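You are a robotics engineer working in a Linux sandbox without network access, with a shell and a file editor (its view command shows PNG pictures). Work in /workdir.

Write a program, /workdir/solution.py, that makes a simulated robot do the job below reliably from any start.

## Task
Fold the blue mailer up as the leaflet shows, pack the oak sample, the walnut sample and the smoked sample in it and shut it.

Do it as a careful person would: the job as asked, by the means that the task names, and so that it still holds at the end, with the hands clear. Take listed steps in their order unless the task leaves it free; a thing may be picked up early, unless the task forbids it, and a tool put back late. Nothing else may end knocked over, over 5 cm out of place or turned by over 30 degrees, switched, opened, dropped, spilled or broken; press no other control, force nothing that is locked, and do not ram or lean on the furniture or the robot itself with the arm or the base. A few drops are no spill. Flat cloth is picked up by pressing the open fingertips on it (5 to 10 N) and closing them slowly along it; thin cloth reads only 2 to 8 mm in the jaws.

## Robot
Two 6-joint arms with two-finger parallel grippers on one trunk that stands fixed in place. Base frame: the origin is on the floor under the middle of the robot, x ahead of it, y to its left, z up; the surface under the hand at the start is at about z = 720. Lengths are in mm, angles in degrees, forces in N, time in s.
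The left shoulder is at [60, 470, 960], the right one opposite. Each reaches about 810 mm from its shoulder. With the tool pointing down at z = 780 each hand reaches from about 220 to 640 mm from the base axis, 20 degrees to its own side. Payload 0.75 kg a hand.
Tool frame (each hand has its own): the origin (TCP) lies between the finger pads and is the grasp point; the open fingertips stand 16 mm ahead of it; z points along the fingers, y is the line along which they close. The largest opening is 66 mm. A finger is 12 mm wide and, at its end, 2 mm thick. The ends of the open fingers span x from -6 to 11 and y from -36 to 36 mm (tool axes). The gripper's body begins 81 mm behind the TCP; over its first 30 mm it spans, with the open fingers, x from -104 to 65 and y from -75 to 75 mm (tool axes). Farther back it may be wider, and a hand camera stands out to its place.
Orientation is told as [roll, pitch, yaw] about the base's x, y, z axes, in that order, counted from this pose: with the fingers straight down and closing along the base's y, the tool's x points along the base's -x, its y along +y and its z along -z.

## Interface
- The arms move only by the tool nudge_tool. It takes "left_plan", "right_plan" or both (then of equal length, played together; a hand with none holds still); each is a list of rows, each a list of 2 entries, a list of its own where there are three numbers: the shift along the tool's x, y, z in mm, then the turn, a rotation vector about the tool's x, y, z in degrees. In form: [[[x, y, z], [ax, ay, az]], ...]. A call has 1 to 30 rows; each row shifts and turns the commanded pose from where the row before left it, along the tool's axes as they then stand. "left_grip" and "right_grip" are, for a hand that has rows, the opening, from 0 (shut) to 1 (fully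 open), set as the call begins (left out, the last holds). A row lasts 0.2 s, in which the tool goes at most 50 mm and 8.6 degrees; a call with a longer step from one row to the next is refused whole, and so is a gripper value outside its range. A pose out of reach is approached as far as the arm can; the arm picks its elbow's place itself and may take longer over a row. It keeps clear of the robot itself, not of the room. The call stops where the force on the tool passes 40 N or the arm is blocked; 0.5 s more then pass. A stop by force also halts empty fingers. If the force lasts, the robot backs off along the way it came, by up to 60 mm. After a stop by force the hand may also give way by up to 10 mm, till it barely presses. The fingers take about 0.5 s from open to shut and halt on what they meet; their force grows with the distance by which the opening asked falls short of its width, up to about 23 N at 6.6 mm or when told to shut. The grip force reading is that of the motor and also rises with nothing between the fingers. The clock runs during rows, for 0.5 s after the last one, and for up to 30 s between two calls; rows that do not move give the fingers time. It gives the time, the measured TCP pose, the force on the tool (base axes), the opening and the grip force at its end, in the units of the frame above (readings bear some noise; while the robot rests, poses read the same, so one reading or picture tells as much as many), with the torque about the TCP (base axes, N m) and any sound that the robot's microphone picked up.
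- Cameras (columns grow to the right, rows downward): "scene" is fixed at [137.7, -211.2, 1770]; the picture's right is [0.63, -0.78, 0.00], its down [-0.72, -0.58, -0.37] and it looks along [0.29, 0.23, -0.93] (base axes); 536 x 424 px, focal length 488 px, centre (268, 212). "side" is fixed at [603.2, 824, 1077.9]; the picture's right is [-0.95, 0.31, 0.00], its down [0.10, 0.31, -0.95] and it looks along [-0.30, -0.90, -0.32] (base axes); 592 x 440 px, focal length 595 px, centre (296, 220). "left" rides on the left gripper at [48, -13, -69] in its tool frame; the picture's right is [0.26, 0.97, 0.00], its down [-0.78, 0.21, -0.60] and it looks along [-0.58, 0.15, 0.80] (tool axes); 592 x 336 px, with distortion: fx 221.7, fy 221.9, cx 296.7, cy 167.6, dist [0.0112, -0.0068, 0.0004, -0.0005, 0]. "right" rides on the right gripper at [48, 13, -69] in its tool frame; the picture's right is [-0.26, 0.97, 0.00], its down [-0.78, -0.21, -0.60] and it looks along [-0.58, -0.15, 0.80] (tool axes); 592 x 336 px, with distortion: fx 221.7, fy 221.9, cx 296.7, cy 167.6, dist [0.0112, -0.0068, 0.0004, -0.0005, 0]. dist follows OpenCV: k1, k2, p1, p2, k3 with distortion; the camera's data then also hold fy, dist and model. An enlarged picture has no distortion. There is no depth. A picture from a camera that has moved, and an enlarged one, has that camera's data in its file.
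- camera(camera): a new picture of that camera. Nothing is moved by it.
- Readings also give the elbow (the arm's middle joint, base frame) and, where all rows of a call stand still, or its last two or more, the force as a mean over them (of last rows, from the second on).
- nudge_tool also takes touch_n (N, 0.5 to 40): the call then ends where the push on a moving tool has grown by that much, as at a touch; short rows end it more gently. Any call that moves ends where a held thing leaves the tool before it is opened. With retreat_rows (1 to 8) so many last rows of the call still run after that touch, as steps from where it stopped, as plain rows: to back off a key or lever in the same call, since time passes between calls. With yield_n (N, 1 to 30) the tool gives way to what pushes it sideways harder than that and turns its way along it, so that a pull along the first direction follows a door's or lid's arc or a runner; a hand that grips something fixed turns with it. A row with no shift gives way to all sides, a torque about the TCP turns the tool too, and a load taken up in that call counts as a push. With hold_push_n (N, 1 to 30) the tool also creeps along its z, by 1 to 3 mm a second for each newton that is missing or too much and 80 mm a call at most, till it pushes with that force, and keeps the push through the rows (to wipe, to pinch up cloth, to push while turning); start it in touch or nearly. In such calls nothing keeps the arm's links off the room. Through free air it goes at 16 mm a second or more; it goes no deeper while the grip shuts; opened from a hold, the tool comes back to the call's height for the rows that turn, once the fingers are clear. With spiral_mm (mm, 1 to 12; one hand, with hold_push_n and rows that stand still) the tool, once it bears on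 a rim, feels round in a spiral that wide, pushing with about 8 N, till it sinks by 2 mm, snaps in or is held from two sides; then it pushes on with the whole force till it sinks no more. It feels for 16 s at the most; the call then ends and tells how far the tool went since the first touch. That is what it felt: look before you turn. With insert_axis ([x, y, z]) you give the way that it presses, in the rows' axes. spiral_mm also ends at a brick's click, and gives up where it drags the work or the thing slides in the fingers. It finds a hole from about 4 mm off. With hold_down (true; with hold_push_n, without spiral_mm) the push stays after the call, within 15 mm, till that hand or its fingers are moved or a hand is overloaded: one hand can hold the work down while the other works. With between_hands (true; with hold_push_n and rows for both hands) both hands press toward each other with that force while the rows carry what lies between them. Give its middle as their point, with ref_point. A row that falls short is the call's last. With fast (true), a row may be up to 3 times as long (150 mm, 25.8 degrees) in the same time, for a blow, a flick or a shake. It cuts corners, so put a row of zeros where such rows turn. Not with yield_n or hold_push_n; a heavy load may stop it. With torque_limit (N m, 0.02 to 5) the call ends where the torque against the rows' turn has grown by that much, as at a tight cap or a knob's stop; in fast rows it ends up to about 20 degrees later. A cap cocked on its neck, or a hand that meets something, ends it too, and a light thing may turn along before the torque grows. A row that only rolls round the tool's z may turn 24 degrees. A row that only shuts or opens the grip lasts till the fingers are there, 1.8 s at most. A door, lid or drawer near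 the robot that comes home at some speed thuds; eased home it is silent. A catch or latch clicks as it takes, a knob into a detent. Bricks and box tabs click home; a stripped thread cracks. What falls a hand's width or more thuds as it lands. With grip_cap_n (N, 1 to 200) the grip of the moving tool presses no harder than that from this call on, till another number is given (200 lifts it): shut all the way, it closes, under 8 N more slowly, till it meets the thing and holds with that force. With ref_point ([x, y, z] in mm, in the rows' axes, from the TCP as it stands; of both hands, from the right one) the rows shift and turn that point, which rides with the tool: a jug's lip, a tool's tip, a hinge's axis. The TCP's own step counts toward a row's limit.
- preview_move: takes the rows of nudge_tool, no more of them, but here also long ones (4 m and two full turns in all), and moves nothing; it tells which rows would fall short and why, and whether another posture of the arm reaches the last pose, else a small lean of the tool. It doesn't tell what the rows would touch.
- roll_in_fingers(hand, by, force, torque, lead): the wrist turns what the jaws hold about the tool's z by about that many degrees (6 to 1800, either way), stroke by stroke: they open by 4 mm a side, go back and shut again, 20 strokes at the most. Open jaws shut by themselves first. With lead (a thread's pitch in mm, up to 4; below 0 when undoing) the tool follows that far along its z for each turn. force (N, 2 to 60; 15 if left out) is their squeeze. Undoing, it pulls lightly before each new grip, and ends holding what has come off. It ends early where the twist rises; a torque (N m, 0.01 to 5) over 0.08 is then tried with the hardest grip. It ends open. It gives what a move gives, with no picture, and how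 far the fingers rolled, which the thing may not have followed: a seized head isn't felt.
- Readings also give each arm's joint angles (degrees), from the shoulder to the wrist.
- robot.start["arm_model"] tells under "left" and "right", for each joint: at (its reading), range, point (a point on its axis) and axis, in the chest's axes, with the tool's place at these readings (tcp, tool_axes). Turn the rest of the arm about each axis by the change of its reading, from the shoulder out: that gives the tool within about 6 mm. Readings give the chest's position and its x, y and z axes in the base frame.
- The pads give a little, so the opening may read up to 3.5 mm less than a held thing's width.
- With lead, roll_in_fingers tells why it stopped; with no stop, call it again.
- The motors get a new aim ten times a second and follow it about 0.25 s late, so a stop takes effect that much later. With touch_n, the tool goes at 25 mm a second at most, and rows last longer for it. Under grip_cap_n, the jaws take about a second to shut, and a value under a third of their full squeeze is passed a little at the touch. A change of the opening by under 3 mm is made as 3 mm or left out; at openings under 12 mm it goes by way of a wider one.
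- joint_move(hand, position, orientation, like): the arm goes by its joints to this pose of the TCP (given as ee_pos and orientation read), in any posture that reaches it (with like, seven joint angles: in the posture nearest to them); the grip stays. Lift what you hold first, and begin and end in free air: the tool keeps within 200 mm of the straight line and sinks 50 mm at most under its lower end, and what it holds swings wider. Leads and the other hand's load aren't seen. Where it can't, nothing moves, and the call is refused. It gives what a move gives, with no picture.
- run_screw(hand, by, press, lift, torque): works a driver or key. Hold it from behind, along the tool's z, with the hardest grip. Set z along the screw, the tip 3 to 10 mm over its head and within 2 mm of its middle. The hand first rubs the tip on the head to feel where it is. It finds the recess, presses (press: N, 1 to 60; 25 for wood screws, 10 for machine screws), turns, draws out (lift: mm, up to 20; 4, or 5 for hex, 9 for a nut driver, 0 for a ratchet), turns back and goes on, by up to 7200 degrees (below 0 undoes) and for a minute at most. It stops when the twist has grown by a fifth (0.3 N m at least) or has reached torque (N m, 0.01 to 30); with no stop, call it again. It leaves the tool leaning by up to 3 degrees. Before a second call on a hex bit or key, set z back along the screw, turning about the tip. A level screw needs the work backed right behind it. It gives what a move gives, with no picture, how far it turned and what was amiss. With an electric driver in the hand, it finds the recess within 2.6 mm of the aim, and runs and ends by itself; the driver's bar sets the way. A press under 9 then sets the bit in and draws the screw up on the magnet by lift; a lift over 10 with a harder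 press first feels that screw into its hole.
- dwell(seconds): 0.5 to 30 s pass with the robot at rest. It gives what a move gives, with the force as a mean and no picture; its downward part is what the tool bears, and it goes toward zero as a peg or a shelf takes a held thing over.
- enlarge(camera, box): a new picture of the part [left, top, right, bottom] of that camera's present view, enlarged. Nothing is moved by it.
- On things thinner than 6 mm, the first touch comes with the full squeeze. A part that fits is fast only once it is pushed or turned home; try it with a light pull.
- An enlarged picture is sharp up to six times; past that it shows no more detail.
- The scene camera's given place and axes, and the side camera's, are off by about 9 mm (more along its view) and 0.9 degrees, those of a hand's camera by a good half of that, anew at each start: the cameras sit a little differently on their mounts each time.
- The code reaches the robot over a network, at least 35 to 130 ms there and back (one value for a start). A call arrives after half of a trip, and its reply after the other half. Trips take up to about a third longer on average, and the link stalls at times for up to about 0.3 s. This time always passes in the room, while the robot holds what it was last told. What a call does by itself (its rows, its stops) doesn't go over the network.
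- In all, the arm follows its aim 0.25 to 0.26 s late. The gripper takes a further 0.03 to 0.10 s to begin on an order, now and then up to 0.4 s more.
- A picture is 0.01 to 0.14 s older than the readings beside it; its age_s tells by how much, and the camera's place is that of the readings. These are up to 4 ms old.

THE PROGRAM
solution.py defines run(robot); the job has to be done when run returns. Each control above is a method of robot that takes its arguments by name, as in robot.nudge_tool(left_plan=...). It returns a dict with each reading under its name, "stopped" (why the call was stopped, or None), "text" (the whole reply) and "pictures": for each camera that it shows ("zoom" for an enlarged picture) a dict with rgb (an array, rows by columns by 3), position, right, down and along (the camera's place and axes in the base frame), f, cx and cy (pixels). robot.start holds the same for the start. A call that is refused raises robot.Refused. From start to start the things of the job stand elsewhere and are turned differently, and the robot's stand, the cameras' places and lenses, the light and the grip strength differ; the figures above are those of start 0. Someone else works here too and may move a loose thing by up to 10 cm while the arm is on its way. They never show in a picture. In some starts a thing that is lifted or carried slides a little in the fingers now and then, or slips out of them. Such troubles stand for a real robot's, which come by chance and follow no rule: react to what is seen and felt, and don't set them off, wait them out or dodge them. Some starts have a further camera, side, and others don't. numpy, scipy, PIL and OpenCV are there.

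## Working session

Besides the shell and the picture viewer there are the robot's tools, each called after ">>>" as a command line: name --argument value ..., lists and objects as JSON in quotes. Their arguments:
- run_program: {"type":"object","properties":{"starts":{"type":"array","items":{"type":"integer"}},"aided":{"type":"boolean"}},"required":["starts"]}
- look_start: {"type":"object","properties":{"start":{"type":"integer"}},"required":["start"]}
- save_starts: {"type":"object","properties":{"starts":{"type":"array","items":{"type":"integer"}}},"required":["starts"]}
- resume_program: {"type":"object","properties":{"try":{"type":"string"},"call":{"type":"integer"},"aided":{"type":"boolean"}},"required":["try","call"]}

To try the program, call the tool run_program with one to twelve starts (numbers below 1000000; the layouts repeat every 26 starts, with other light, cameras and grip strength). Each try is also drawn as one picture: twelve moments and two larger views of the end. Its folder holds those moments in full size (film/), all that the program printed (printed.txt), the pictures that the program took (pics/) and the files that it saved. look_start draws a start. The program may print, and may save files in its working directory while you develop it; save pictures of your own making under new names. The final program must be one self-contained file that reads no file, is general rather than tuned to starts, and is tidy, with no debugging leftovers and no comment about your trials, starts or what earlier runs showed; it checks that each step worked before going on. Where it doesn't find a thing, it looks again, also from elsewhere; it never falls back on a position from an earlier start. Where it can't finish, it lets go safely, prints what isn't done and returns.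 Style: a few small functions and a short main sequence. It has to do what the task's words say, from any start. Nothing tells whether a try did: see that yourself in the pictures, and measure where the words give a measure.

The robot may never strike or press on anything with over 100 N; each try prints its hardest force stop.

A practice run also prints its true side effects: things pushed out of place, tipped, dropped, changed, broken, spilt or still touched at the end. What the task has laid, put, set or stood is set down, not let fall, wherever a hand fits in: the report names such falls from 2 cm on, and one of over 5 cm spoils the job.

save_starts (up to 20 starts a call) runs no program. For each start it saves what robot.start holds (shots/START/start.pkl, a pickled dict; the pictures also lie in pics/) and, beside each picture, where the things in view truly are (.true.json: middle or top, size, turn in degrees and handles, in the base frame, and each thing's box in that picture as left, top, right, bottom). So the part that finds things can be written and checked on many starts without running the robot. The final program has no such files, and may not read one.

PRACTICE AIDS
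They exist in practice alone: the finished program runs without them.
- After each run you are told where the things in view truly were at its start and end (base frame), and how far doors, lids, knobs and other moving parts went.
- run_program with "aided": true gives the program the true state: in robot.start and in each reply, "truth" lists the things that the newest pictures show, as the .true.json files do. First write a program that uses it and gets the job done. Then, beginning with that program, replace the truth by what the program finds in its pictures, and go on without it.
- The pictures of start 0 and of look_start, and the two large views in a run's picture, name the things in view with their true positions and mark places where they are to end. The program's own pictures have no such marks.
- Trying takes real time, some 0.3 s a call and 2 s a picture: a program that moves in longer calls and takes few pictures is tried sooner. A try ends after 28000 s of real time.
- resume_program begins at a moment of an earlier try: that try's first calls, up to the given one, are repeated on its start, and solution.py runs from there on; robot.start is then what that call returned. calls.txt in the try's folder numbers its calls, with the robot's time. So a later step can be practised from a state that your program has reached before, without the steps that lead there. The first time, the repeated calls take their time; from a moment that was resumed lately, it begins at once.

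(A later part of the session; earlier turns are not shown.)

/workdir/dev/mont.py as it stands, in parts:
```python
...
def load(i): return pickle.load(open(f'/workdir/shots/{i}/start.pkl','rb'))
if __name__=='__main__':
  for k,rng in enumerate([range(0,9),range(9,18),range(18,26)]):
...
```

```bash
cd /workdir; ls -R runs/003_start3 | head -50; ls runs; cd runs/003_start3; python3 -c "
from PIL import Image; import numpy as np,glob
f=lambda n: np.array(Image.open(glob.glob('**/'+n+'.png',recursive=True)[0]))
im=np.vstack([np.hstack([f('l1'),f('l2')]),np.hstack([f('l3'),f('l4')])])
Image.fromarray(im).resize((1608,1272),Image.LANCZOS).save('/workdir/dev/a.png')"
```

```text
runs/003_start3:
b1.png
calls.txt
film
film.png
l1.png
l2.png
l3.png
l4.png
pics
printed.txt
solution.py

runs/003_start3/film:
00_0s.png
01_0s.png
02_0s.png
03_0s.png
04_0s.png
05_0s.png
06_1s.png
07_1s.png
08_1s.png
09_1s.png
10_1s.png
11_1s.png

runs/003_start3/pics:
000_left.json
000_left.png
000_right.json
000_right.png
000_scene.json
000_scene.png
000_side.json
000_side.png
001_zoom.json
001_zoom.png
002_zoom.json
002_zoom.png
003_zoom.json
003_zoom.png
004_zoom.json
004_zoom.png
005_zoom.json
005_zoom.png
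003_start3
```

View /workdir/dev/a.png

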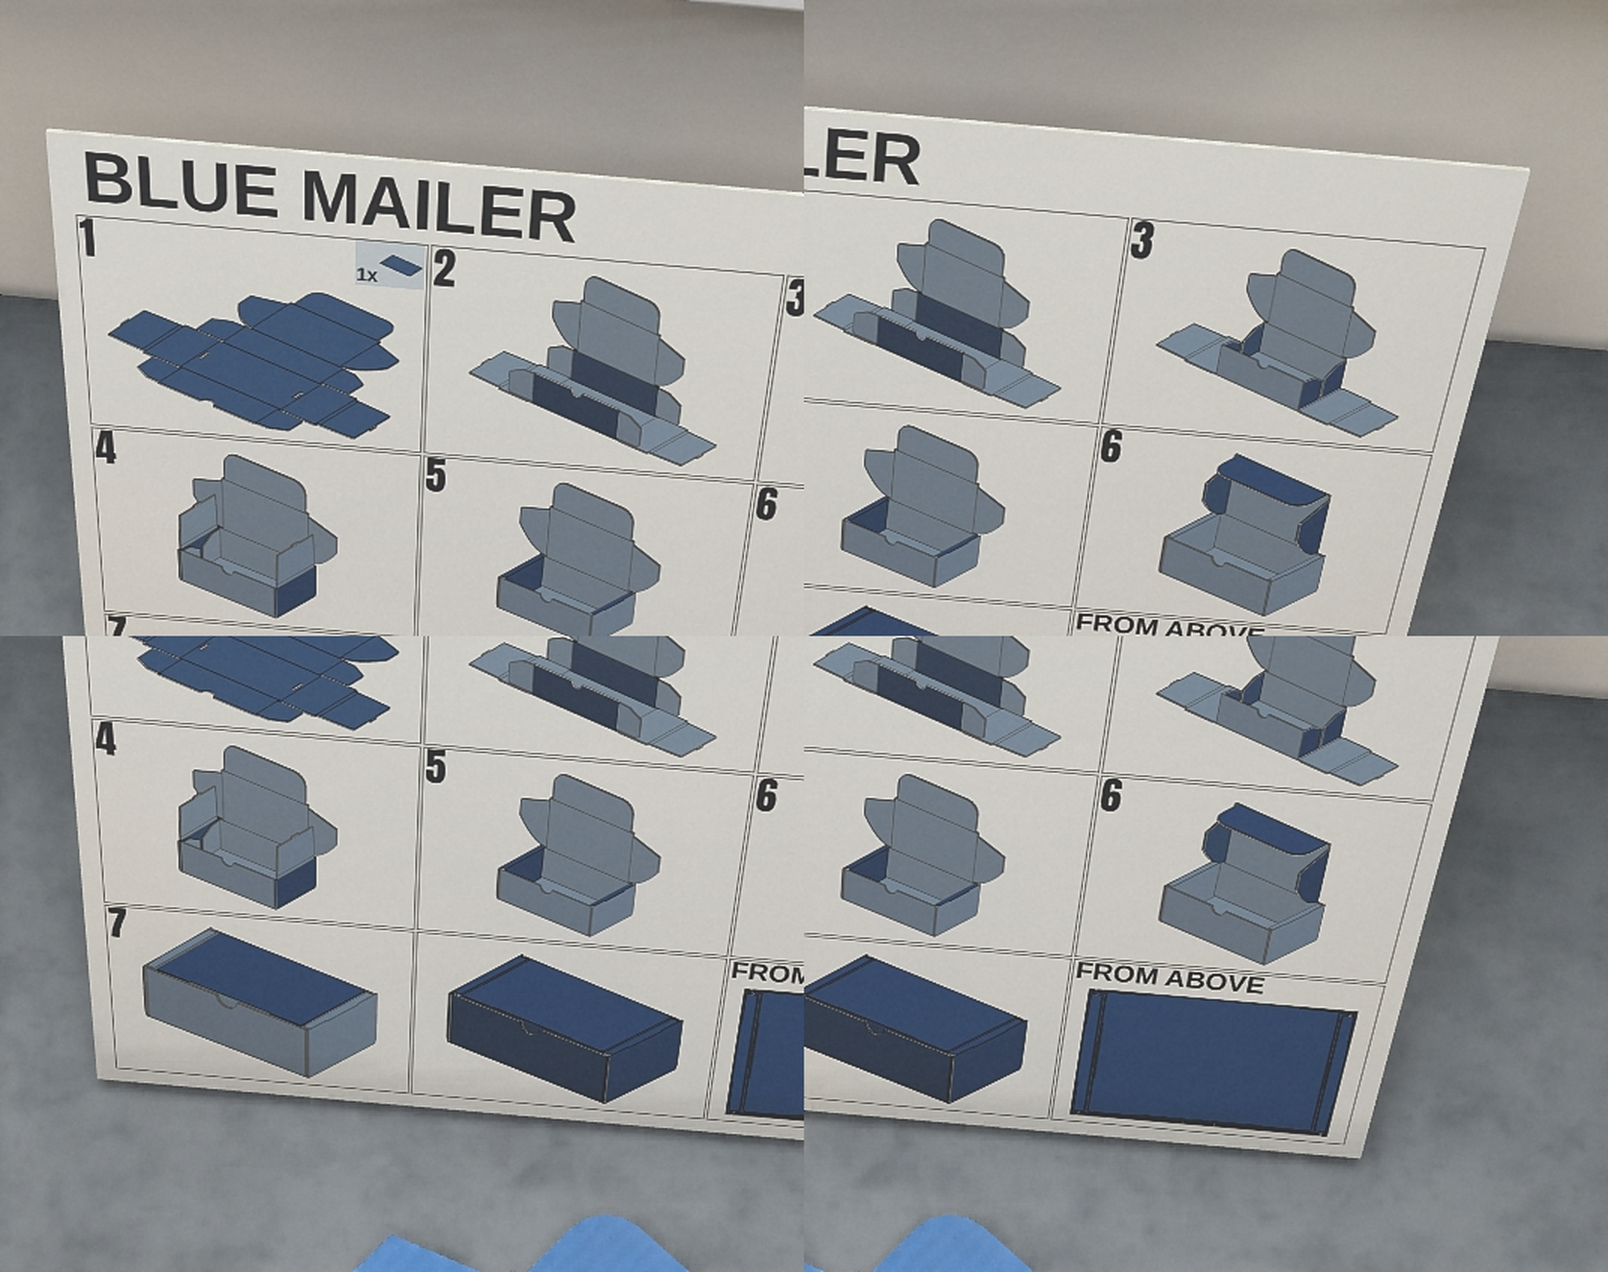

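```bash
cd /workdir; cat > dev/geo.py <<'E'
import json,glob,numpy as np,collections
acc=collections.defaultdict(list)
for i in range(26):
    T={}
    for f in glob.glob(f'shots/{i}/pics/*.true.json'):
        for x in json.load(open(f))['things']: T[x['name']]=x
    m=T['blue mailer']; c=np.array(m['centre'])
    a=np.radians(m['yaw'])
    u=np.array([np.cos(a),np.sin(a),0]); v=np.array([-np.sin(a),np.cos(a),0])
    R=np.array([u,v,[0,0,1]])
    for n,x in T.items():
        if 'moves' in x:
            acc[n].append(np.r_[R@(np.array(x['centre'])-c),R@(np.array(x['pivot'])-c),R@np.array(x['axis']),R@(np.array(x['handles'][0])-c) if 'handles' in x else [0,0,0],x['shut_open']])
np.set_printoptions(precision=1,suppress=True,linewidth=200)
for n in sorted(acc):
    a=np.array(acc[n]); m=a.mean(0); print(f'{n:32s}',len(a),'c',m[:3],'piv',m[3:6],'ax',m[6:9],'h',m[9:12],m[12:],a.std(0).max().round(1))
E
python3 dev/geo.py; python3 - <<'E'
import pickle
for i in range(26):
    d=pickle.load(open(f'/workdir/shots/{i}/start.pkl','rb'))
    p=d['pictures']
    print(i,list(p),p['scene']['position'],p['scene']['along'],p['scene']['f'],p['scene']['rgb'].shape,p['side']['position'] if 'side' in p else None,d['left_ee_pos'],d['right_ee_pos'],d['chest position'],d['arm_model']['left']['point'][1],p['left']['f'],p['left']['rgb'].shape)
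E
```

```text
blue mailer back wall            21 c [ 0.1 82.3  0. ] piv [-0.1 51.7  0. ] ax [ 1. -0.  0.] h [0. 0. 0.] [90.  0.] 0.7
blue mailer front wall           13 c [ -0.2 -81.8   0. ] piv [ -0.1 -51.5   0. ] ax [-1.  0.  0.] h [0. 0. 0.] [90.  0.] 0.5
blue mailer left back ear        17 c [-107.4   80.7    0. ] piv [-84.8  83.1   0. ] ax [0. 1. 0.] h [-124.3   77.     0. ] [90.  0.] 0.7
blue mailer left front ear       9 c [-107.6  -80.2    0. ] piv [-84.9 -82.5   0. ] ax [0. 1. 0.] h [-124.5  -76.4    0. ] [90.  0.] 0.7
blue mailer left inner wall      18 c [-185.7    0.2    0. ] piv [-156.1    0.2    0. ] ax [0. 1. 0.] h [-208.1    0.1    0. ] [90.  0.] 0.8
blue mailer left lid wing        11 c [-99.2 162.6   0. ] piv [-76.7 161.    0. ] ax [0. 1. 0.] h [-120.7  172.7    0. ] [90.  0.] 1.2
blue mailer left outer wall      14 c [-119.     0.3    0. ] piv [-88.2   0.2   0. ] ax [0. 1. 0.] h [0. 0. 0.] [90.  0.] 0.6
blue mailer left wall top        19 c [-152.6    0.3    0. ] piv [-149.3    0.1    0. ] ax [0. 1. 0.] h [0. 0. 0.] [90.  0.] 0.7
blue mailer lid                  13 c [ -0.  162.5   0. ] piv [  0.1 112.4   0. ] ax [ 1. -0.  0.] h [0. 0. 0.] [90.  0.] 1.1
blue mailer right back ear       24 c [107.5  80.6   0. ] piv [84.9 82.8  0. ] ax [-0. -1.  0.] h [124.5  76.8   0. ] [90.  0.] 0.9
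blue mailer right front ear      19 c [107.5 -80.6   0. ] piv [ 84.9 -82.7   0. ] ax [-0. -1.  0.] h [124.4 -76.8   0. ] [90.  0.] 0.8
blue mailer right inner wall     20 c [185.9  -0.    0. ] piv [156.1  -0.    0. ] ax [-0. -1.  0.] h [208.2  -0.1   0. ] [90.  0.] 1.3
blue mailer right lid wing       18 c [ 99.2 162.6   0. ] piv [ 76.9 160.8   0. ] ax [-0. -1.  0.] h [121.  172.5   0. ] [90.  0.] 1.1
blue mailer right outer wall     24 c [119.1   0.1   0. ] piv [88.3  0.2  0. ] ax [-0. -1.  0.] h [0. 0. 0.] [90.  0.] 0.7
blue mailer right wall top       24 c [152.8  -0.    0. ] piv [149.3  -0.    0. ] ax [-0. -1.  0.] h [0. 0. 0.] [90.  0.] 1.0
blue mailer tuck flap            8 c [  0.1 239.2   0. ] piv [  0. 212.   0.] ax [1. 0. 0.] h [  0.1 258.3   0. ] [90.  0.] 1.7
0 ['scene', 'right', 'left', 'side'] [ 137.7 -211.2 1770. ] [ 0.2896  0.2323 -0.9285] 487.5 (424, 536, 3) [ 603.2  824.  1077.9] [361.5, 210.6, 974.7] [392.4, -139.5, 945.1] [0.1, -0.1, 960.0] [60.0, 470.0, 0.0] 221.7 (336, 592, 3)
1 ['scene', 'right', 'left', 'side'] [ 199.4 -167.7 1812.7] [ 0.2692 -0.002  -0.9631] 374.7 (424, 536, 3) [  89.  -933.8 1214.9] [397.7, 122.7, 944.8] [375.2, -182.3, 988.8] [0.1, 0.0, 960.0] [60.0, 470.0, 0.0] 221.7 (336, 592, 3)
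2 ['scene', 'right', 'left', 'side'] [   7.3   89.4 1998.7] [ 0.3045  0.037  -0.9518] 582.5 (424, 536, 3) [ 176.2 -592.1 1181.4] [405.1, 444.8, 1046.3] [350.7, -5.4, 994.7] [-0.0, -0.1, 959.9] [60.0, 470.0, 0.0] 221.7 (336, 592, 3)
3 ['scene', 'right', 'left', 'side'] [ 224.2   54.4 1756.8] [ 0.239   0.0221 -0.9708] 419.9 (424, 536, 3) [ 101.5 -980.5 1269.8] [357.6, 301.9, 978.9] [285.9, 11.6, 921.2] [-0.1, -0.2, 959.8] [60.0, 470.0, 0.0] 221.7 (336, 592, 3)
4 ['scene', 'right', 'left', 'side'] [ 171.7    3.1 1716. ] [ 0.2268 -0.0373 -0.9732] 435.7 (424, 536, 3) [  231.3 -1124.5  1212.1] [377.3, 178.6, 956.0] [343.3, -78.5, 987.7] [0.1, -0.2, 960.0] [60.0, 470.0, 0.0] 221.7 (336, 592, 3)
5 ['scene', 'right', 'left', 'side'] [ 132.2    7.3 1690. ] [ 0.2556 -0.103  -0.9613] 463.7 (424, 536, 3) [ 334.  -834.5 1110.8] [390.8, 146.0, 975.4] [399.5, -255.0, 1046.9] [-0.1, -0.0, 960.0] [60.0, 470.0, 0.0] 221.7 (336, 592, 3)
6 ['scene', 'right', 'left', 'side'] [ 218.2  -64.3 1688.2] [ 0.1169  0.1681 -0.9788] 379.2 (424, 536, 3) [ 255.1  901.8 1015.6] [417.2, 392.6, 1043.7] [349.1, -35.7, 979.5] [-0.1, -0.1, 960.0] [60.0, 470.0, 0.0] 221.7 (336, 592, 3)
7 ['scene', 'right', 'left', 'side'] [   4.9    4.7 2044.3] [ 0.3002 -0.0091 -0.9538] 582.5 (424, 536, 3) [ 160.9  778.2 1135.1] [340.7, 92.9, 1022.0] [319.4, -150.1, 1041.5] [-0.0, 0.0, 960.0] [60.0, 470.0, 0.0] 221.7 (336, 592, 3)
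8 ['scene', 'right', 'left', 'side'] [  90.8    4.3 1703.2] [ 0.2529 -0.0255 -0.9672] 482.6 (424, 536, 3) [ 300.4  830.9 1115.2] [362.3, 207.8, 947.1] [381.5, -168.2, 946.5] [-0.1, -0.1, 959.9] [60.0, 470.0, 0.0] 221.7 (336, 592, 3)
9 ['scene', 'right', 'left', 'side'] [ 467.8   61.1 1766.4] [-0.1121 -0.1136 -0.9872] 358.4 (424, 536, 3) [  57.9 -359.2 1607.7] [423.5, 240.2, 944.0] [397.9, -120.6, 947.4] [0.1, -0.0, 960.0] [60.0, 470.0, 0.0] 221.7 (336, 592, 3)
10 ['scene', 'right', 'left', 'side'] [ 143.7   64.3 1757.5] [ 0.2263  0.0383 -0.9733] 493.8 (424, 536, 3) [ 162.3  918.5 1185.4] [414.3, 356.3, 1023.9] [286.8, -22.9, 1043.1] [-0.0, 0.1, 960.0] [60.0, 470.0, 0.0] 221.7 (336, 592, 3)
11 ['scene', 'right', 'left', 'side'] [ 184.5  -73.2 1733.7] [ 0.1766  0.069  -0.9819] 526.1 (424, 536, 3) [ 667.9 -765.2 1154.4] [374.3, 185.1, 1012.4] [335.3, -107.5, 1010.6] [0.0, -0.1, 959.9] [60.0, 470.0, 0.0] 221.7 (336, 592, 3)
12 ['scene', 'right', 'left', 'side'] [ 234.8   46.4 1711.7] [ 0.1933 -0.0545 -0.9796] 439.5 (424, 536, 3) [ 138.1 -789.4 1113.3] [326.5, 135.3, 1019.8] [369.7, -193.9, 1013.0] [0.1, 0.1, 959.9] [60.0, 470.0, 0.0] 221.7 (336, 592, 3)
13 ['scene', 'right', 'left', 'side'] [  79.9   60.  2040. ] [ 0.2359  0.0542 -0.9703] 582.5 (424, 536, 3) [  31.8 -952.7 1292.9] [435.2, 346.0, 1045.1] [349.6, -34.1, 980.0] [0.2, -0.1, 959.9] [60.0, 470.0, 0.0] 221.7 (336, 592, 3)
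14 ['scene', 'right', 'left', 'side'] [ 227.9    3.3 1667.3] [ 0.2159 -0.0042 -0.9764] 365.0 (424, 536, 3) [ 188.4 -694.7 1024.5] [319.9, 151.0, 1047.0] [393.7, -134.0, 950.6] [0.1, 0.1, 960.0] [60.0, 470.0, 0.0] 221.7 (336, 592, 3)
15 ['scene', 'right', 'left', 'side'] [  10.8   27.1 2049.9] [ 0.2771 -0.0683 -0.9584] 582.5 (424, 536, 3) [  -11.3 -1113.3  1283.1] [332.1, 120.7, 1024.3] [387.1, -153.4, 945.7] [0.1, -0.1, 960.1] [60.0, 470.0, 0.0] 221.7 (336, 592, 3)
16 ['scene', 'right', 'left', 'side'] [ 482.8 -110.7 1775.6] [-0.1092  0.022  -0.9938] 495.2 (424, 536, 3) [ 182.6 -902.3 1227.7] [349.3, 51.0, 1030.2] [412.6, -263.6, 1034.6] [0.0, 0.1, 960.0] [60.0, 470.0, 0.0] 221.7 (336, 592, 3)
17 ['scene', 'right', 'left', 'side'] [ 255.5  -34.3 1725.4] [ 0.1609  0.1093 -0.9809] 461.6 (424, 536, 3) [  75.5  757.2 1126.9] [368.6, 196.5, 1010.8] [328.8, -128.0, 1031.2] [0.0, 0.0, 959.9] [60.0, 470.0, 0.0] 221.7 (336, 592, 3)
18 ['scene', 'right', 'left', 'side'] [ 185.9 -164.3 1701.7] [ 0.162   0.27   -0.9492] 516.8 (424, 536, 3) [ 190.  -757.  1102.5] [378.3, 253.3, 950.0] [350.2, -25.9, 983.7] [0.0, -0.0, 960.0] [60.0, 470.0, 0.0] 221.7 (336, 592, 3)
19 ['scene', 'right', 'left', 'side'] [  93.6 -198.  2035.3] [ 0.224   0.1934 -0.9552] 582.5 (424, 536, 3) [ 282.3 -711.4 1229.5] [332.3, 119.2, 993.0] [370.6, -191.0, 977.3] [0.2, -0.0, 960.0] [60.0, 470.0, 0.0] 221.7 (336, 592, 3)
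20 ['scene', 'right', 'left', 'side'] [ 205.    39.8 1690.2] [ 0.1734 -0.0614 -0.9829] 484.2 (424, 536, 3) [ 157.7  728.8 1112.9] [375.5, 183.6, 1012.3] [397.5, -227.3, 1022.1] [0.1, 0.0, 960.0] [60.0, 470.0, 0.0] 221.7 (336, 592, 3)
21 ['scene', 'right', 'left', 'side'] [ 233.6 -212.9 1676.9] [ 0.1105  0.2678 -0.9571] 440.0 (424, 536, 3) [ -32.9 1042.  1305.5] [384.7, 250.7, 1042.2] [401.5, -107.2, 942.9] [0.1, 0.2, 960.1] [60.0, 470.0, 0.0] 221.7 (336, 592, 3)
22 ['scene', 'right', 'left', 'side'] [ 271.2   60.7 1804.2] [ 0.1082 -0.0259 -0.9938] 416.6 (424, 536, 3) [  38.3  829.2 1187.8] [390.8, 261.6, 977.4] [280.3, -66.2, 1049.4] [0.1, -0.1, 960.0] [60.0, 470.0, 0.0] 221.7 (336, 592, 3)
23 ['scene', 'right', 'left', 'side'] [  12.4  -53.3 1646.1] [ 0.3606 -0.0322 -0.9322] 463.7 (424, 536, 3) [ 200.3  698.9 1162. ] [330.1, 126.1, 1038.1] [379.2, -242.2, 951.7] [0.1, 0.1, 960.0] [60.0, 470.0, 0.0] 221.7 (336, 592, 3)
24 ['scene', 'right', 'left', 'side'] [ 213.1    7.1 1736.1] [ 0.1247  0.0561 -0.9906] 466.1 (424, 536, 3) [  31.5  795.8 1125.4] [420.7, 330.5, 965.7] [281.7, -59.2, 922.7] [-0.1, -0.0, 960.1] [60.0, 470.0, 0.0] 221.7 (336, 592, 3)
25 ['scene', 'right', 'left', 'side'] [ 175.8 -169.  1724. ] [ 0.2631  0.2536 -0.9309] 430.6 (424, 536, 3) [ 134.7 -733.5 1170.1] [363.2, 207.1, 1007.9] [343.4, -76.5, 970.1] [0.1, 0.2, 959.9] [60.0, 470.0, 0.0] 221.7 (336, 592, 3)
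```

View /workdir/runs/003_start3/film.png

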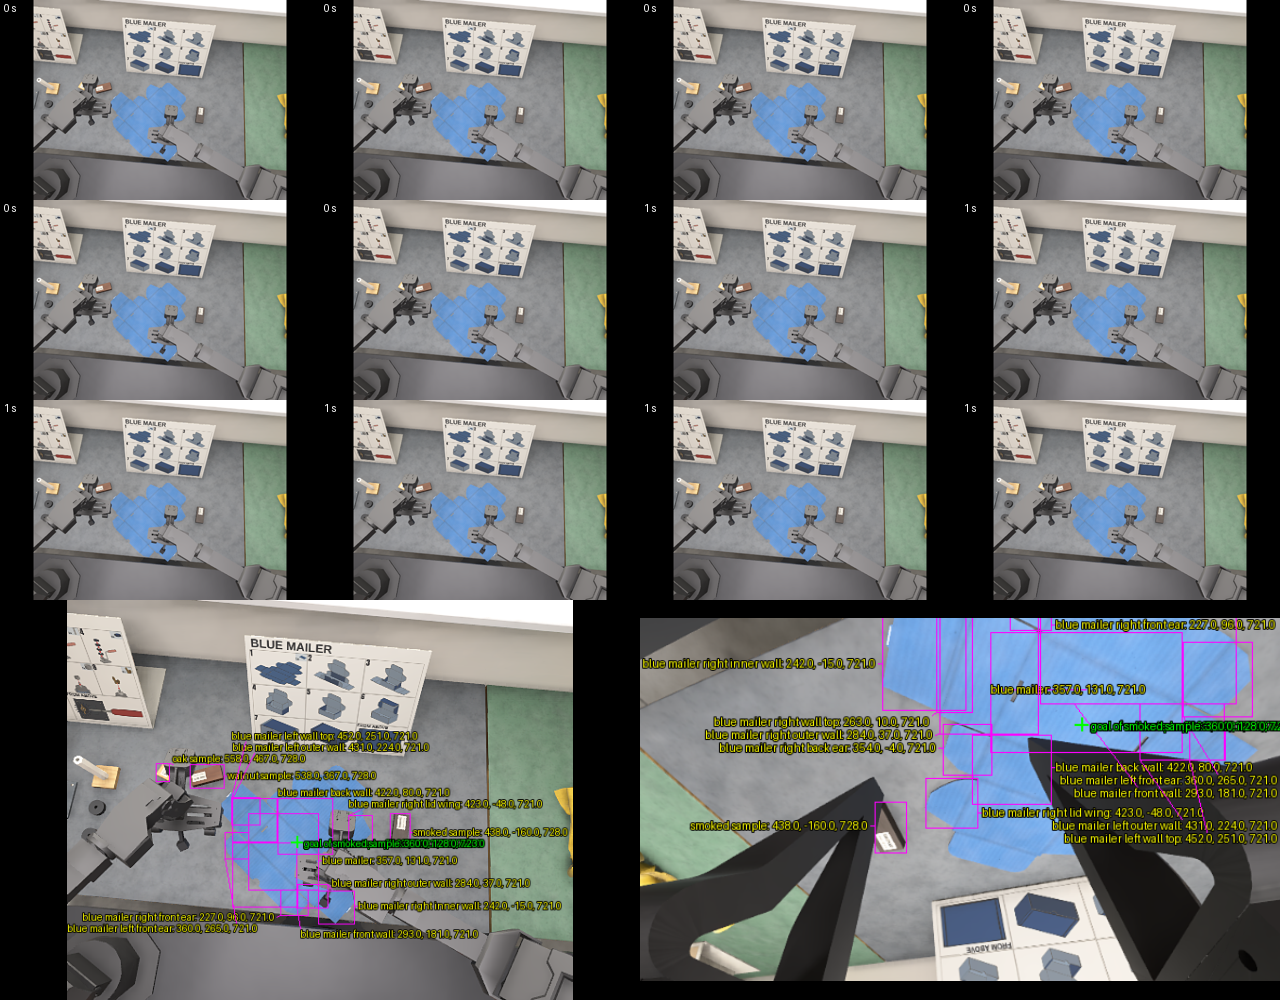

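View /workdir/runs/003_start3/b1.png

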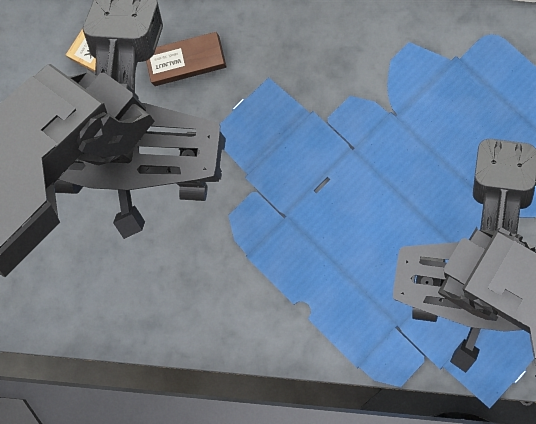

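```bash
cd /workdir
cat > solution.py <<'E'
import numpy as np, time
from PIL import Image
from scipy.spatial.transform import Rotation as Rot
R0=np.diag([-1.,1,-1])
def run(robot):
    def show(r,n):
        print(n,{k:r[k] for k in r if k.startswith(('left_ee','left_ori','right_ee','right_ori','clock','stopped','left_contact'))},list(r['pictures']),time.time()%1000, len(r.get('truth',[])))
    show(robot.start,'s')
    print([m for m in dir(robot) if not m.startswith('_')])
    z=[[0,0,0],[0,0,0]]
    r=robot.nudge_tool(left_plan=[z]); show(r,'zero'); print(r['text'])
    r=robot.nudge_tool(left_plan=[z]); show(r,'zero')
    for i in range(4):
        r=robot.nudge_tool(left_plan=[[[0,3,0],[0,0,0]]]); show(r,'y3')
    for i in range(4):
        r=robot.nudge_tool(left_plan=[[[0,-3,0],[0,0,0]]]); show(r,'y-3')
    r=robot.nudge_tool(left_plan=[[[0,40,0],[0,0,0]]]*3,right_plan=[[[0,-40,0],[0,0,0]]]*3); show(r,'y120')
    r=robot.dwell(seconds=1); show(r,'dwell')
    r=robot.camera(camera='scene'); show(r,'cam')
    for n,b in enumerate([[130,140,250,235],[190,140,310,235],[130,215,250,310],[210,215,330,310]]):
        r=robot.enlarge(camera='scene',box=b); show(r,'zoom')
    r=robot.nudge_tool(left_plan=[[[0,0,20],[0,0,0]]]*3); show(r,'z60')
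    r=robot.nudge_tool(left_plan=[[[0,0,-20],[0,0,0]]]*3); show(r,'z-60')
    r=robot.preview_move(left_plan=[[[0,-800,20],[0,0,0]]]); print(r)
E
```

```text
(no output)
```

>>> run_program --starts '[7]' --aided true

```text
start 7: the program ran to its end; ended at 14 s after 20 calls; force stops 0; side effects: none; picture: runs/004_start7/film.png
truly, at the start (base frame, mm): blue mailer middle [350.0, -101.0, 721.0], turned -97.0 degrees; oak sample middle [438.0, 324.0, 728.0], turned -170.0 degrees; blue mailer inside top [354.0, -102.0, 723.0], turned -97.0 degrees; walnut sample middle [485.0, 185.0, 728.0], turned -5.0 degrees; smoked sample middle [451.0, -335.0, 728.0], turned 119.0 degrees; blue mailer left inner wall middle [374.0, 83.0, 721.0], turned to -0.0 degrees (shut 90.0, open 0.0); blue mailer left wall top middle [369.0, 50.0, 721.0], turned to -0.0 degrees (shut 90.0, open 0.0); blue mailer left outer wall middle [365.0, 17.0, 721.0], turned to -0.0 degrees (shut 90.0, open 0.0); blue mailer left front ear middle [284.0, 16.0, 721.0], turned to -0.0 degrees (shut 90.0, open 0.0); blue mailer right outer wall middle [335.0, -219.0, 721.0], turned to -0.0 degrees (shut 90.0, open 0.0); blue mailer right front ear middle [257.0, -198.0, 721.0], turned to -0.0 degrees (shut 90.0, open 0.0); blue mailer left back ear middle [444.0, -5.0, 721.0], turned to 0.0 degrees (shut 90.0, open 0.0); blue mailer front wall middle [269.0, -91.0, 721.0], turned to 0.0 degrees (shut 90.0, open 0.0); blue mailer right wall top middle [331.0, -253.0, 721.0], turned to -0.0 degrees (shut 90.0, open 0.0); blue mailer right back ear middle [417.0, -218.0, 721.0], turned to 0.0 degrees (shut 90.0, open 0.0); blue mailer back wall middle [432.0, -112.0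, 721.0], turned to -0.0 degrees (shut 90.0, open 0.0)
truly, at the end (base frame, mm): blue mailer middle [350.0, -101.0, 721.0], turned -97.0 degrees; oak sample middle [438.0, 324.0, 728.0], turned -170.0 degrees; blue mailer inside top [354.0, -102.0, 723.0], turned -97.0 degrees; walnut sample middle [485.0, 185.0, 728.0], turned -5.0 degrees; smoked sample middle [451.0, -335.0, 728.0], turned 119.0 degrees; blue mailer right inner wall middle [327.0, -286.0, 721.0], turned to -0.0 degrees (shut 90.0, open 0.0); blue mailer right wall top middle [331.0, -253.0, 721.0], turned to -0.0 degrees (shut 90.0, open 0.0); blue mailer left inner wall middle [374.0, 83.0, 721.0], turned to -0.0 degrees (shut 90.0, open 0.0); blue mailer right outer wall middle [335.0, -219.0, 721.0], turned to -0.0 degrees (shut 90.0, open 0.0); blue mailer right front ear middle [257.0, -198.0, 721.0], turned to -0.0 degrees (shut 90.0, open 0.0); blue mailer left wall top middle [369.0, 50.0, 721.0], turned to -0.0 degrees (shut 90.0, open 0.0); blue mailer right back ear middle [417.0, -218.0, 721.0], turned to 0.0 degrees (shut 90.0, open 0.0); brass wing nut middle [348.0, 418.0, 730.0], turned -20.0 degrees; blue mailer left outer wall middle [365.0, 17.0, 721.0], turned to -0.0 degrees (shut 90.0, open 0.0); blue mailer left front ear middle [284.0, 16.0, 721.0], turned to -0.0 degrees (shut 90.0, open 0.0); steel collar middle [423.0, 420.0, 725.0], turned 180.0 degrees
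truly, parts that move: blue mailer left inner wall turns from 90 (shut) to 0 (open) degrees: -0 at the start, -0 to -0 on the way, -0 at the end; blue mailer left wall top turns from 90 (shut) to 0 (open) degrees: -0 at the start, -0 to -0 on the way, -0 at the end; blue mailer left outer wall turns from 90 (shut) to 0 (open) degrees: -0 at the start, -0 to -0 on the way, -0 at the end; blue mailer left front ear turns from 90 (shut) to 0 (open) degrees: -0 at the start, -0 to -0 on the way, -0 at the end; blue mailer right outer wall turns from 90 (shut) to 0 (open) degrees: -0 at the start, -0 to -0 on the way, -0 at the end; blue mailer right front ear turns from 90 (shut) to 0 (open) degrees: -0 at the start, -0 to -0 on the way, -0 at the end; blue mailer left back ear turns from 90 (shut) to 0 (open) degrees: 0 at the start, 0 to 0 on the way, 0 at the end; blue mailer front wall turns from 90 (shut) to 0 (open) degrees: 0 at the start, 0 to 0 on the way, 0 at the end
': -97.0}, {'name': 'walnut sample', 'centre': [485.0, 185.0, 728.0], 'size': [84.0, 40.0, 16.0], 'yaw': -5.0, 'tilt': 0, 'foot_top_z': [720.0, 736.0]}, {'name': 'smoked sample', 'centre': [451.0, -335.0, 728.0], 'size': [84.0, 40.0, 16.0], 'yaw': 119.0, 'tilt': 0, 'foot_top_z': [720.0, 736.0]}, {'name': 'blue mailer right inner wall', 'centre': [327.0, -286.0, 721.0], 'handles': [[324.0, -308.0, 721.0]], 'moves': 'turns', 'axis': [-0.99, 0.13, 0.0], 'pivot': [330.0, -256.0, 721.0], 'now': -0.0, 'shut_open': [90.0, 0.0]}, {'name': 'blue mailer right wall top', 'centre': [331.0, -253.0, 721.0], 'moves': 'turns', 'axis': [-0.99, 0.13, 0.0], 'pivot': [331.0, -249.0, 721.0], 'now': -0.0, 'shut_open': [90.0, 0.0]}, {'name': 'blue mailer left inner wall', 'centre': [374.0, 83.0, 721.0], 'handles': [[376.0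, 105.0, 721.0]], 'moves': 'turns', 'axis': [0.99, -0.13, 0.0], 'pivot': [370.0, 54.0, 721.0], 'now': -0.0, 'shut_open': [90.0, 0.0]}, {'name': 'blue mailer right outer wall', 'centre': [335.0, -219.0, 721.0], 'moves': 'turns', 'axis': [-0.99, 0.13, 0.0], 'pivot': [339.0, -189.0, 721.0], 'now': -0.0, 'shut_open': [90.0, 0.0]}, {'name': 'blue mailer right front ear', 'centre': [257.0, -198.0, 721.0], 'handles': [[258.0, -215.0, 721.0]], 'moves': 'turns', 'axis': [-0.99, 0.13, 0.0], 'pivot': [257.0, -175.0, 721.0], 'now': -0.0, 'shut_open': [90.0, 0.0]}, {'name': 'blue mailer left wall top', 'centre': [369.0, 50.0, 721.0], 'moves': 'turns', 'axis': [0.99, -0.13, 0.0], 'pivot': [369.0, 47.0, 721.0], 'now': -0.0, 'shut_open': [90.0, 0.0]}, {'name': 'blue mailer right back ear', 'centre': [417.0, -218.0, 721.0], 'handles': [[411.0, -234.0, 721.0]], 'moves': 'turns', 'axis': [-0.99, 0.13, 0.0], 'pivot': [422.0, -196.0, 721.0], 'now': 0.0, 'shut_open': [90.0, 0.0]}, {'name': 'brass wing nut', 'centre': [348.0, 418.0, 730.0], 'size': [40.0, 16.0, 21.0], 'yaw': -20.0, 'tilt': 0, 'foot_top_z': [720.0, 741.0]}, {'name': 'blue mailer left outer wall', 'centre': [365.0, 17.0, 721.0], 'moves': 'turns', 'axis': [0.99, -0.13, 0.0], 'pivot': [361.0, -14.0, 721.0], 'now': -0.0, 'shut_open': [90.0, 0.0]}, {'name': 'blue mailer left front ear', 'centre': [284.0, 16.0, 721.0], 'handles': [[290.0, 32.0, 721.0]], 'moves': 'turns', 'axis': [0.99, -0.13, 0.0], 'pivot': [279.0, -7.0, 721.0], 'now': -0.0, 'shut_open': [90.0, 0.0]}, {'name': 'steel collar', 'centre': [423.0, 420.0, 725.0], 'size': [18.0, 18.0, 10.0], 'yaw': 180.0, 'tilt': 0, 'foot_top_z': [720.0, 730.0]}], 'pictures': {}}
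```

```bash
cd /workdir; d=$(ls -d runs/* | tail -1); cut -c1-600 $d/printed.txt; cat $d/calls.txt | cut -c1-200; ls $d/pics
```

```text
s {'stopped': None, 'clock': 0.0, 'left_ee_pos': [340.7, 92.9, 1022.0], 'left_orientation': [1.0, 0.8, -0.2], 'left_contact_force': [0.2, 0.1, -0.4], 'right_ee_pos': [319.4, -150.1, 1041.5], 'right_orientation': [-1.0, 0.8, 0.2]} ['scene', 'right', 'left', 'side'] 723.6500179767609 16
['Refused', 'start']
zero {'stopped': None, 'clock': 0.9, 'left_ee_pos': [340.6, 93.1, 1022.0], 'left_orientation': [1.0, 0.8, -0.2], 'left_contact_force': [-2.7, 3.8, -1.9], 'right_ee_pos': [319.9, -150.0, 1041.4], 'right_orientation': [-1.0, 0.7, 0.2]} [] 723.9920365810394 16
clock: 0.9
left_ee_pos: [340.6, 93.1, 1022.0]
left_orientation: [1.0, 0.8, -0.2]
left_contact_force: [-2.7, 3.8, -1.9]
left_mean force: [-2.13, 3.72, -1.69]
left_ft_torque: [-0.1, -0.05, 0.01]
left_width: 66.1
left_gripper_force: 0.0
left_joint angles: [53.3, 23.6, 0.0, 64.3, 0.1, 93.4, 53.0]
left_elbow: [164.0, 330.1, 1210.8]
right_ee_pos: [319.9, -150.0, 1041.4]
right_orientation: [-1.0, 0.7, 0.2]
right_contact_force: [2.0, 1.8, 1.0]
right_mean force: [2.3, 2.1, 1.63]
right_ft_torque: [-0.04, 0.15, 0.05]
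right_width: 66.1
right_gripper_force: 0.0
right_joint angles: [50.9, 11.2, 0.0, 79.2, -0.1, 90.9, 50.7]
right_elbow: [133.0, -380.0, 1243.0]
left joints allow a turn about the tool's z of: [220.0, -120.0]
chest position: [-0.0, 0.0, 960.0]
chest axes: [[1.0, 0.0, 0.0], [0.0, 1.0, 0.0], [0.0, 0.0, 1.0]]
zero {'stopped': None, 'clock': 1.8, 'left_ee_pos': [340.6, 93.1, 1022.0], 'left_orientation': [1.0, 0.8, -0.2], 'left_contact_force': [-2.0, 3.7, -1.6], 'right_ee_pos': [319.8, -150.0, 1041.4], 'right_orientation': [-1.0, 0.7, 0.2]} [] 724.2634556293488 16
y3 {'stopped': None, 'clock': 2.6, 'left_ee_pos': [340.7, 93.5, 1020.5], 'left_orientation': [1.1, 0.9, -0.2], 'left_contact_force': [5.2, -7.9, 3.3], 'right_ee_pos': [319.8, -150.0, 1041.4], 'right_orientation': [-1.0, 0.7, 0.2]} [] 724.5551941394806 16
y3 {'stopped': None, 'clock': 3.4, 'left_ee_pos': [339.3, 95.0, 1016.2], 'left_orientation': [1.5, 1.2, -0.3], 'left_contact_force': [8.1, -11.2, 2.7], 'right_ee_pos': [319.8, -150.0, 1041.3], 'right_orientation': [-1.0, 0.7, 0.2]} [] 724.816225528717 16
y3 {'stopped': None, 'clock': 4.2, 'left_ee_pos': [339.4, 98.4, 1016.7], 'left_orientation': [1.5, 1.2, -0.3], 'left_contact_force': [8.4, -12.2, 3.3], 'right_ee_pos': [319.7, -150.0, 1041.3], 'right_orientation': [-1.0, 0.7, 0.2]} [] 725.0823490619659 16
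y3 {'stopped': None, 'clock': 5.0, 'left_ee_pos': [339.2, 101.7, 1017.0], 'left_orientation': [1.5, 1.2, -0.3], 'left_contact_force': [8.0, -12.2, 2.8], 'right_ee_pos': [319.7, -150.0, 1041.3], 'right_orientation': [-1.0, 0.7, 0.3]} [] 725.3370041847229 16
y-3 {'stopped': None, 'clock': 5.8, 'left_ee_pos': [339.2, 101.8, 1017.0], 'left_orientation': [1.5, 1.2, -0.3], 'left_contact_force': [-0.2, -0.2, -1.8], 'right_ee_pos': [319.7, -150.0, 1041.3], 'right_orientation': [-1.0, 0.7, 0.3]} [] 725.5916543006897 16
y-3 {'stopped': None, 'clock': 6.7, 'left_ee_pos': [339.6, 101.0, 1020.2], 'left_orientation': [1.3, 1.0, -0.3], 'left_contact_force': [-4.3, 6.9, -5.0], 'right_ee_pos': [319.7, -150.0, 1041.2], 'right_orientation': [-1.0, 0.7, 0.3]} [] 725.978048324585 16
y-3 {'stopped': None, 'clock': 7.5, 'left_ee_pos': [341.1, 99.2, 1023.2], 'left_orientation': [1.0, 0.8, -0.2], 'left_contact_force': [-7.3, 9.8, -5.2], 'right_ee_pos': [319.7, -150.0, 1041.2], 'right_orientation': [-1.0, 0.7, 0.3]} [] 726.2462725639343 16
y-3 {'stopped': None, 'clock': 8.3, 'left_ee_pos': [340.8, 95.9, 1023.4], 'left_orientation': [1.0, 0.8, -0.2], 'left_contact_force': [-6.5, 10.4, -4.2], 'right_ee_pos': [319.6, -150.0, 1041.2], 'right_orientation': [-1.0, 0.7, 0.3]} [] 726.4987785816193 16
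y120 {'stopped': None, 'clock': 9.5, 'left_ee_pos': [341.9, 210.0, 1022.8], 'left_orientation': [1.0, 1.1, -0.1], 'left_contact_force': [7.0, -6.7, 2.3], 'right_ee_pos': [321.1, -267.2, 1042.0], 'right_orientation': [-0.9, 0.8, 0.1]} [] 726.8821017742157 16
dwell {'stopped': None, 'clock': 11.1, 'left_ee_pos': [341.4, 210.7, 1022.0], 'left_orientation': [1.0, 1.1, -0.2], 'left_contact_force': [7.8, -6.4, 1.6], 'right_ee_pos': [320.7, -267.6, 1041.9], 'right_orientation': [-0.9, 0.8, 0.2]} [] 727.2928142547607 16
cam {'stopped': None} ['scene'] 727.7311511039734 16
zoom {'stopped': None} ['zoom'] 728.043595790863 16
zoom {'stopped': None} ['zoom'] 728.3631839752197 16
zoom {'stopped': None} ['zoom'] 728.6453242301941 16
zoom {'stopped': None} ['zoom'] 729.0095806121826 16
z60 {'stopped': None, 'clock': 12.8, 'left_ee_pos': [339.6, 212.2, 970.8], 'left_orientation': [0.3, 0.3, -0.3], 'left_contact_force': [0.9, -0.6, 3.4], 'right_ee_pos': [320.7, -267.8, 1041.8], 'right_orientation': [-0.9, 0.8, 0.2]} [] 729.3998072147369 16
z-60 {'stopped': None, 'clock': 14.1, 'left_ee_pos': [338.7, 213.5, 1017.4], 'left_orientation': [1.5, 1.6, -0.2], 'left_contact_force': [-0.3, 0.5, -4.0], 'right_ee_pos': [320.6, -267.9, 1041.7], 'right_orientation': [-0.9, 0.8, 0.2]} [] 729.8336918354034 16
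{'stopped': None, 'text': 'left hand would fall short: row 1 (row 1: the arm is stretched; short by 590.0 mm and 0.0 degrees; no clear posture reaches the last pose from here)', 'left hand would fall short': 'row 1 (row 1: the arm is stretched; short by 590.0 mm and 0.0 degrees; no clear posture reaches the last pose from here)', 'truth': [{'name': 'blue mailer', 'centre': [350.0, -101.0, 721.0], 'size': [176.0, 103.0, 3.0], 'yaw': -97.0, 'tilt': 0, 'foot_top_z': [720.0, 723.0]}, {'name': 'oak sample', 'centre': [438.0, 324.0, 728.0], 'size': [84.0, 40.0, 16.0], 'yaw': -170.0, 'tilt': 0, 'foot
1 0.9 s nudge_tool
2 1.8 s nudge_tool
3 2.6 s nudge_tool
4 3.4 s nudge_tool
5 4.2 s nudge_tool
6 5.0 s nudge_tool
7 5.8 s nudge_tool
8 6.7 s nudge_tool
9 7.5 s nudge_tool
10 8.3 s nudge_tool
11 9.5 s nudge_tool
12 11.1 s dwell
13 11.2 s camera
14 11.3 s enlarge
15 11.4 s enlarge
16 11.5 s enlarge
17 11.6 s enlarge
18 12.8 s nudge_tool
19 14.1 s nudge_tool
20 14.1 s preview_move
000_left.json
000_left.png
000_right.json
000_right.png
000_scene.json
000_scene.png
000_side.json
000_side.png
015_scene.json
015_scene.png
016_zoom.json
016_zoom.png
017_zoom.json
017_zoom.png
018_zoom.json
018_zoom.png
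019_zoom.json
019_zoom.png
```

```bash
cd /workdir; cat > dev/rect.py <<'E'
import json,glob,numpy as np,cv2
from PIL import Image
def loadpic(f):
    c=json.load(open(f.replace('.png','.json'))); c['rgb']=np.array(Image.open(f).convert('RGB')); return c
def proj(c,P):
    d=P-np.array(c['position']); x=d@np.array(c['right']); y=d@np.array(c['down']); z=d@np.array(c['along'])
    return np.stack([c['cx']+c['f']*x/z,c['cy']+c.get('fy',c['f'])*y/z],-1)
if __name__=='__main__':
    c0=np.array([350,-101,723.]); a=np.radians(-97)
    U=np.array([np.cos(a),np.sin(a),0]); V=np.array([-np.sin(a),np.cos(a),0])
    S=3
    uu,vv=np.meshgrid(np.arange(-250,250,1/S),np.arange(290,-140,-1/S))
    P=c0+uu[...,None]*U+vv[...,None]*V
    out=np.zeros(uu.shape+(3,),np.uint8)
    for f in ['runs/004_start7/pics/015_scene.png']+sorted(glob.glob('runs/004_start7/pics/*zoom.png')):
        c=loadpic(f); q=proj(c,P).astype(np.float32)
        im=cv2.remap(c['rgb'],q[...,0],q[...,1],cv2.INTER_CUBIC); m=(q[...,0]>0)&(q[...,1]>0)&(q[...,0]<535)&(q[...,1]<423)
        out[m]=im[m]
    Image.fromarray(out).save('dev/a.png')
E
python3 dev/rect.py
```

```text
(no output)
```

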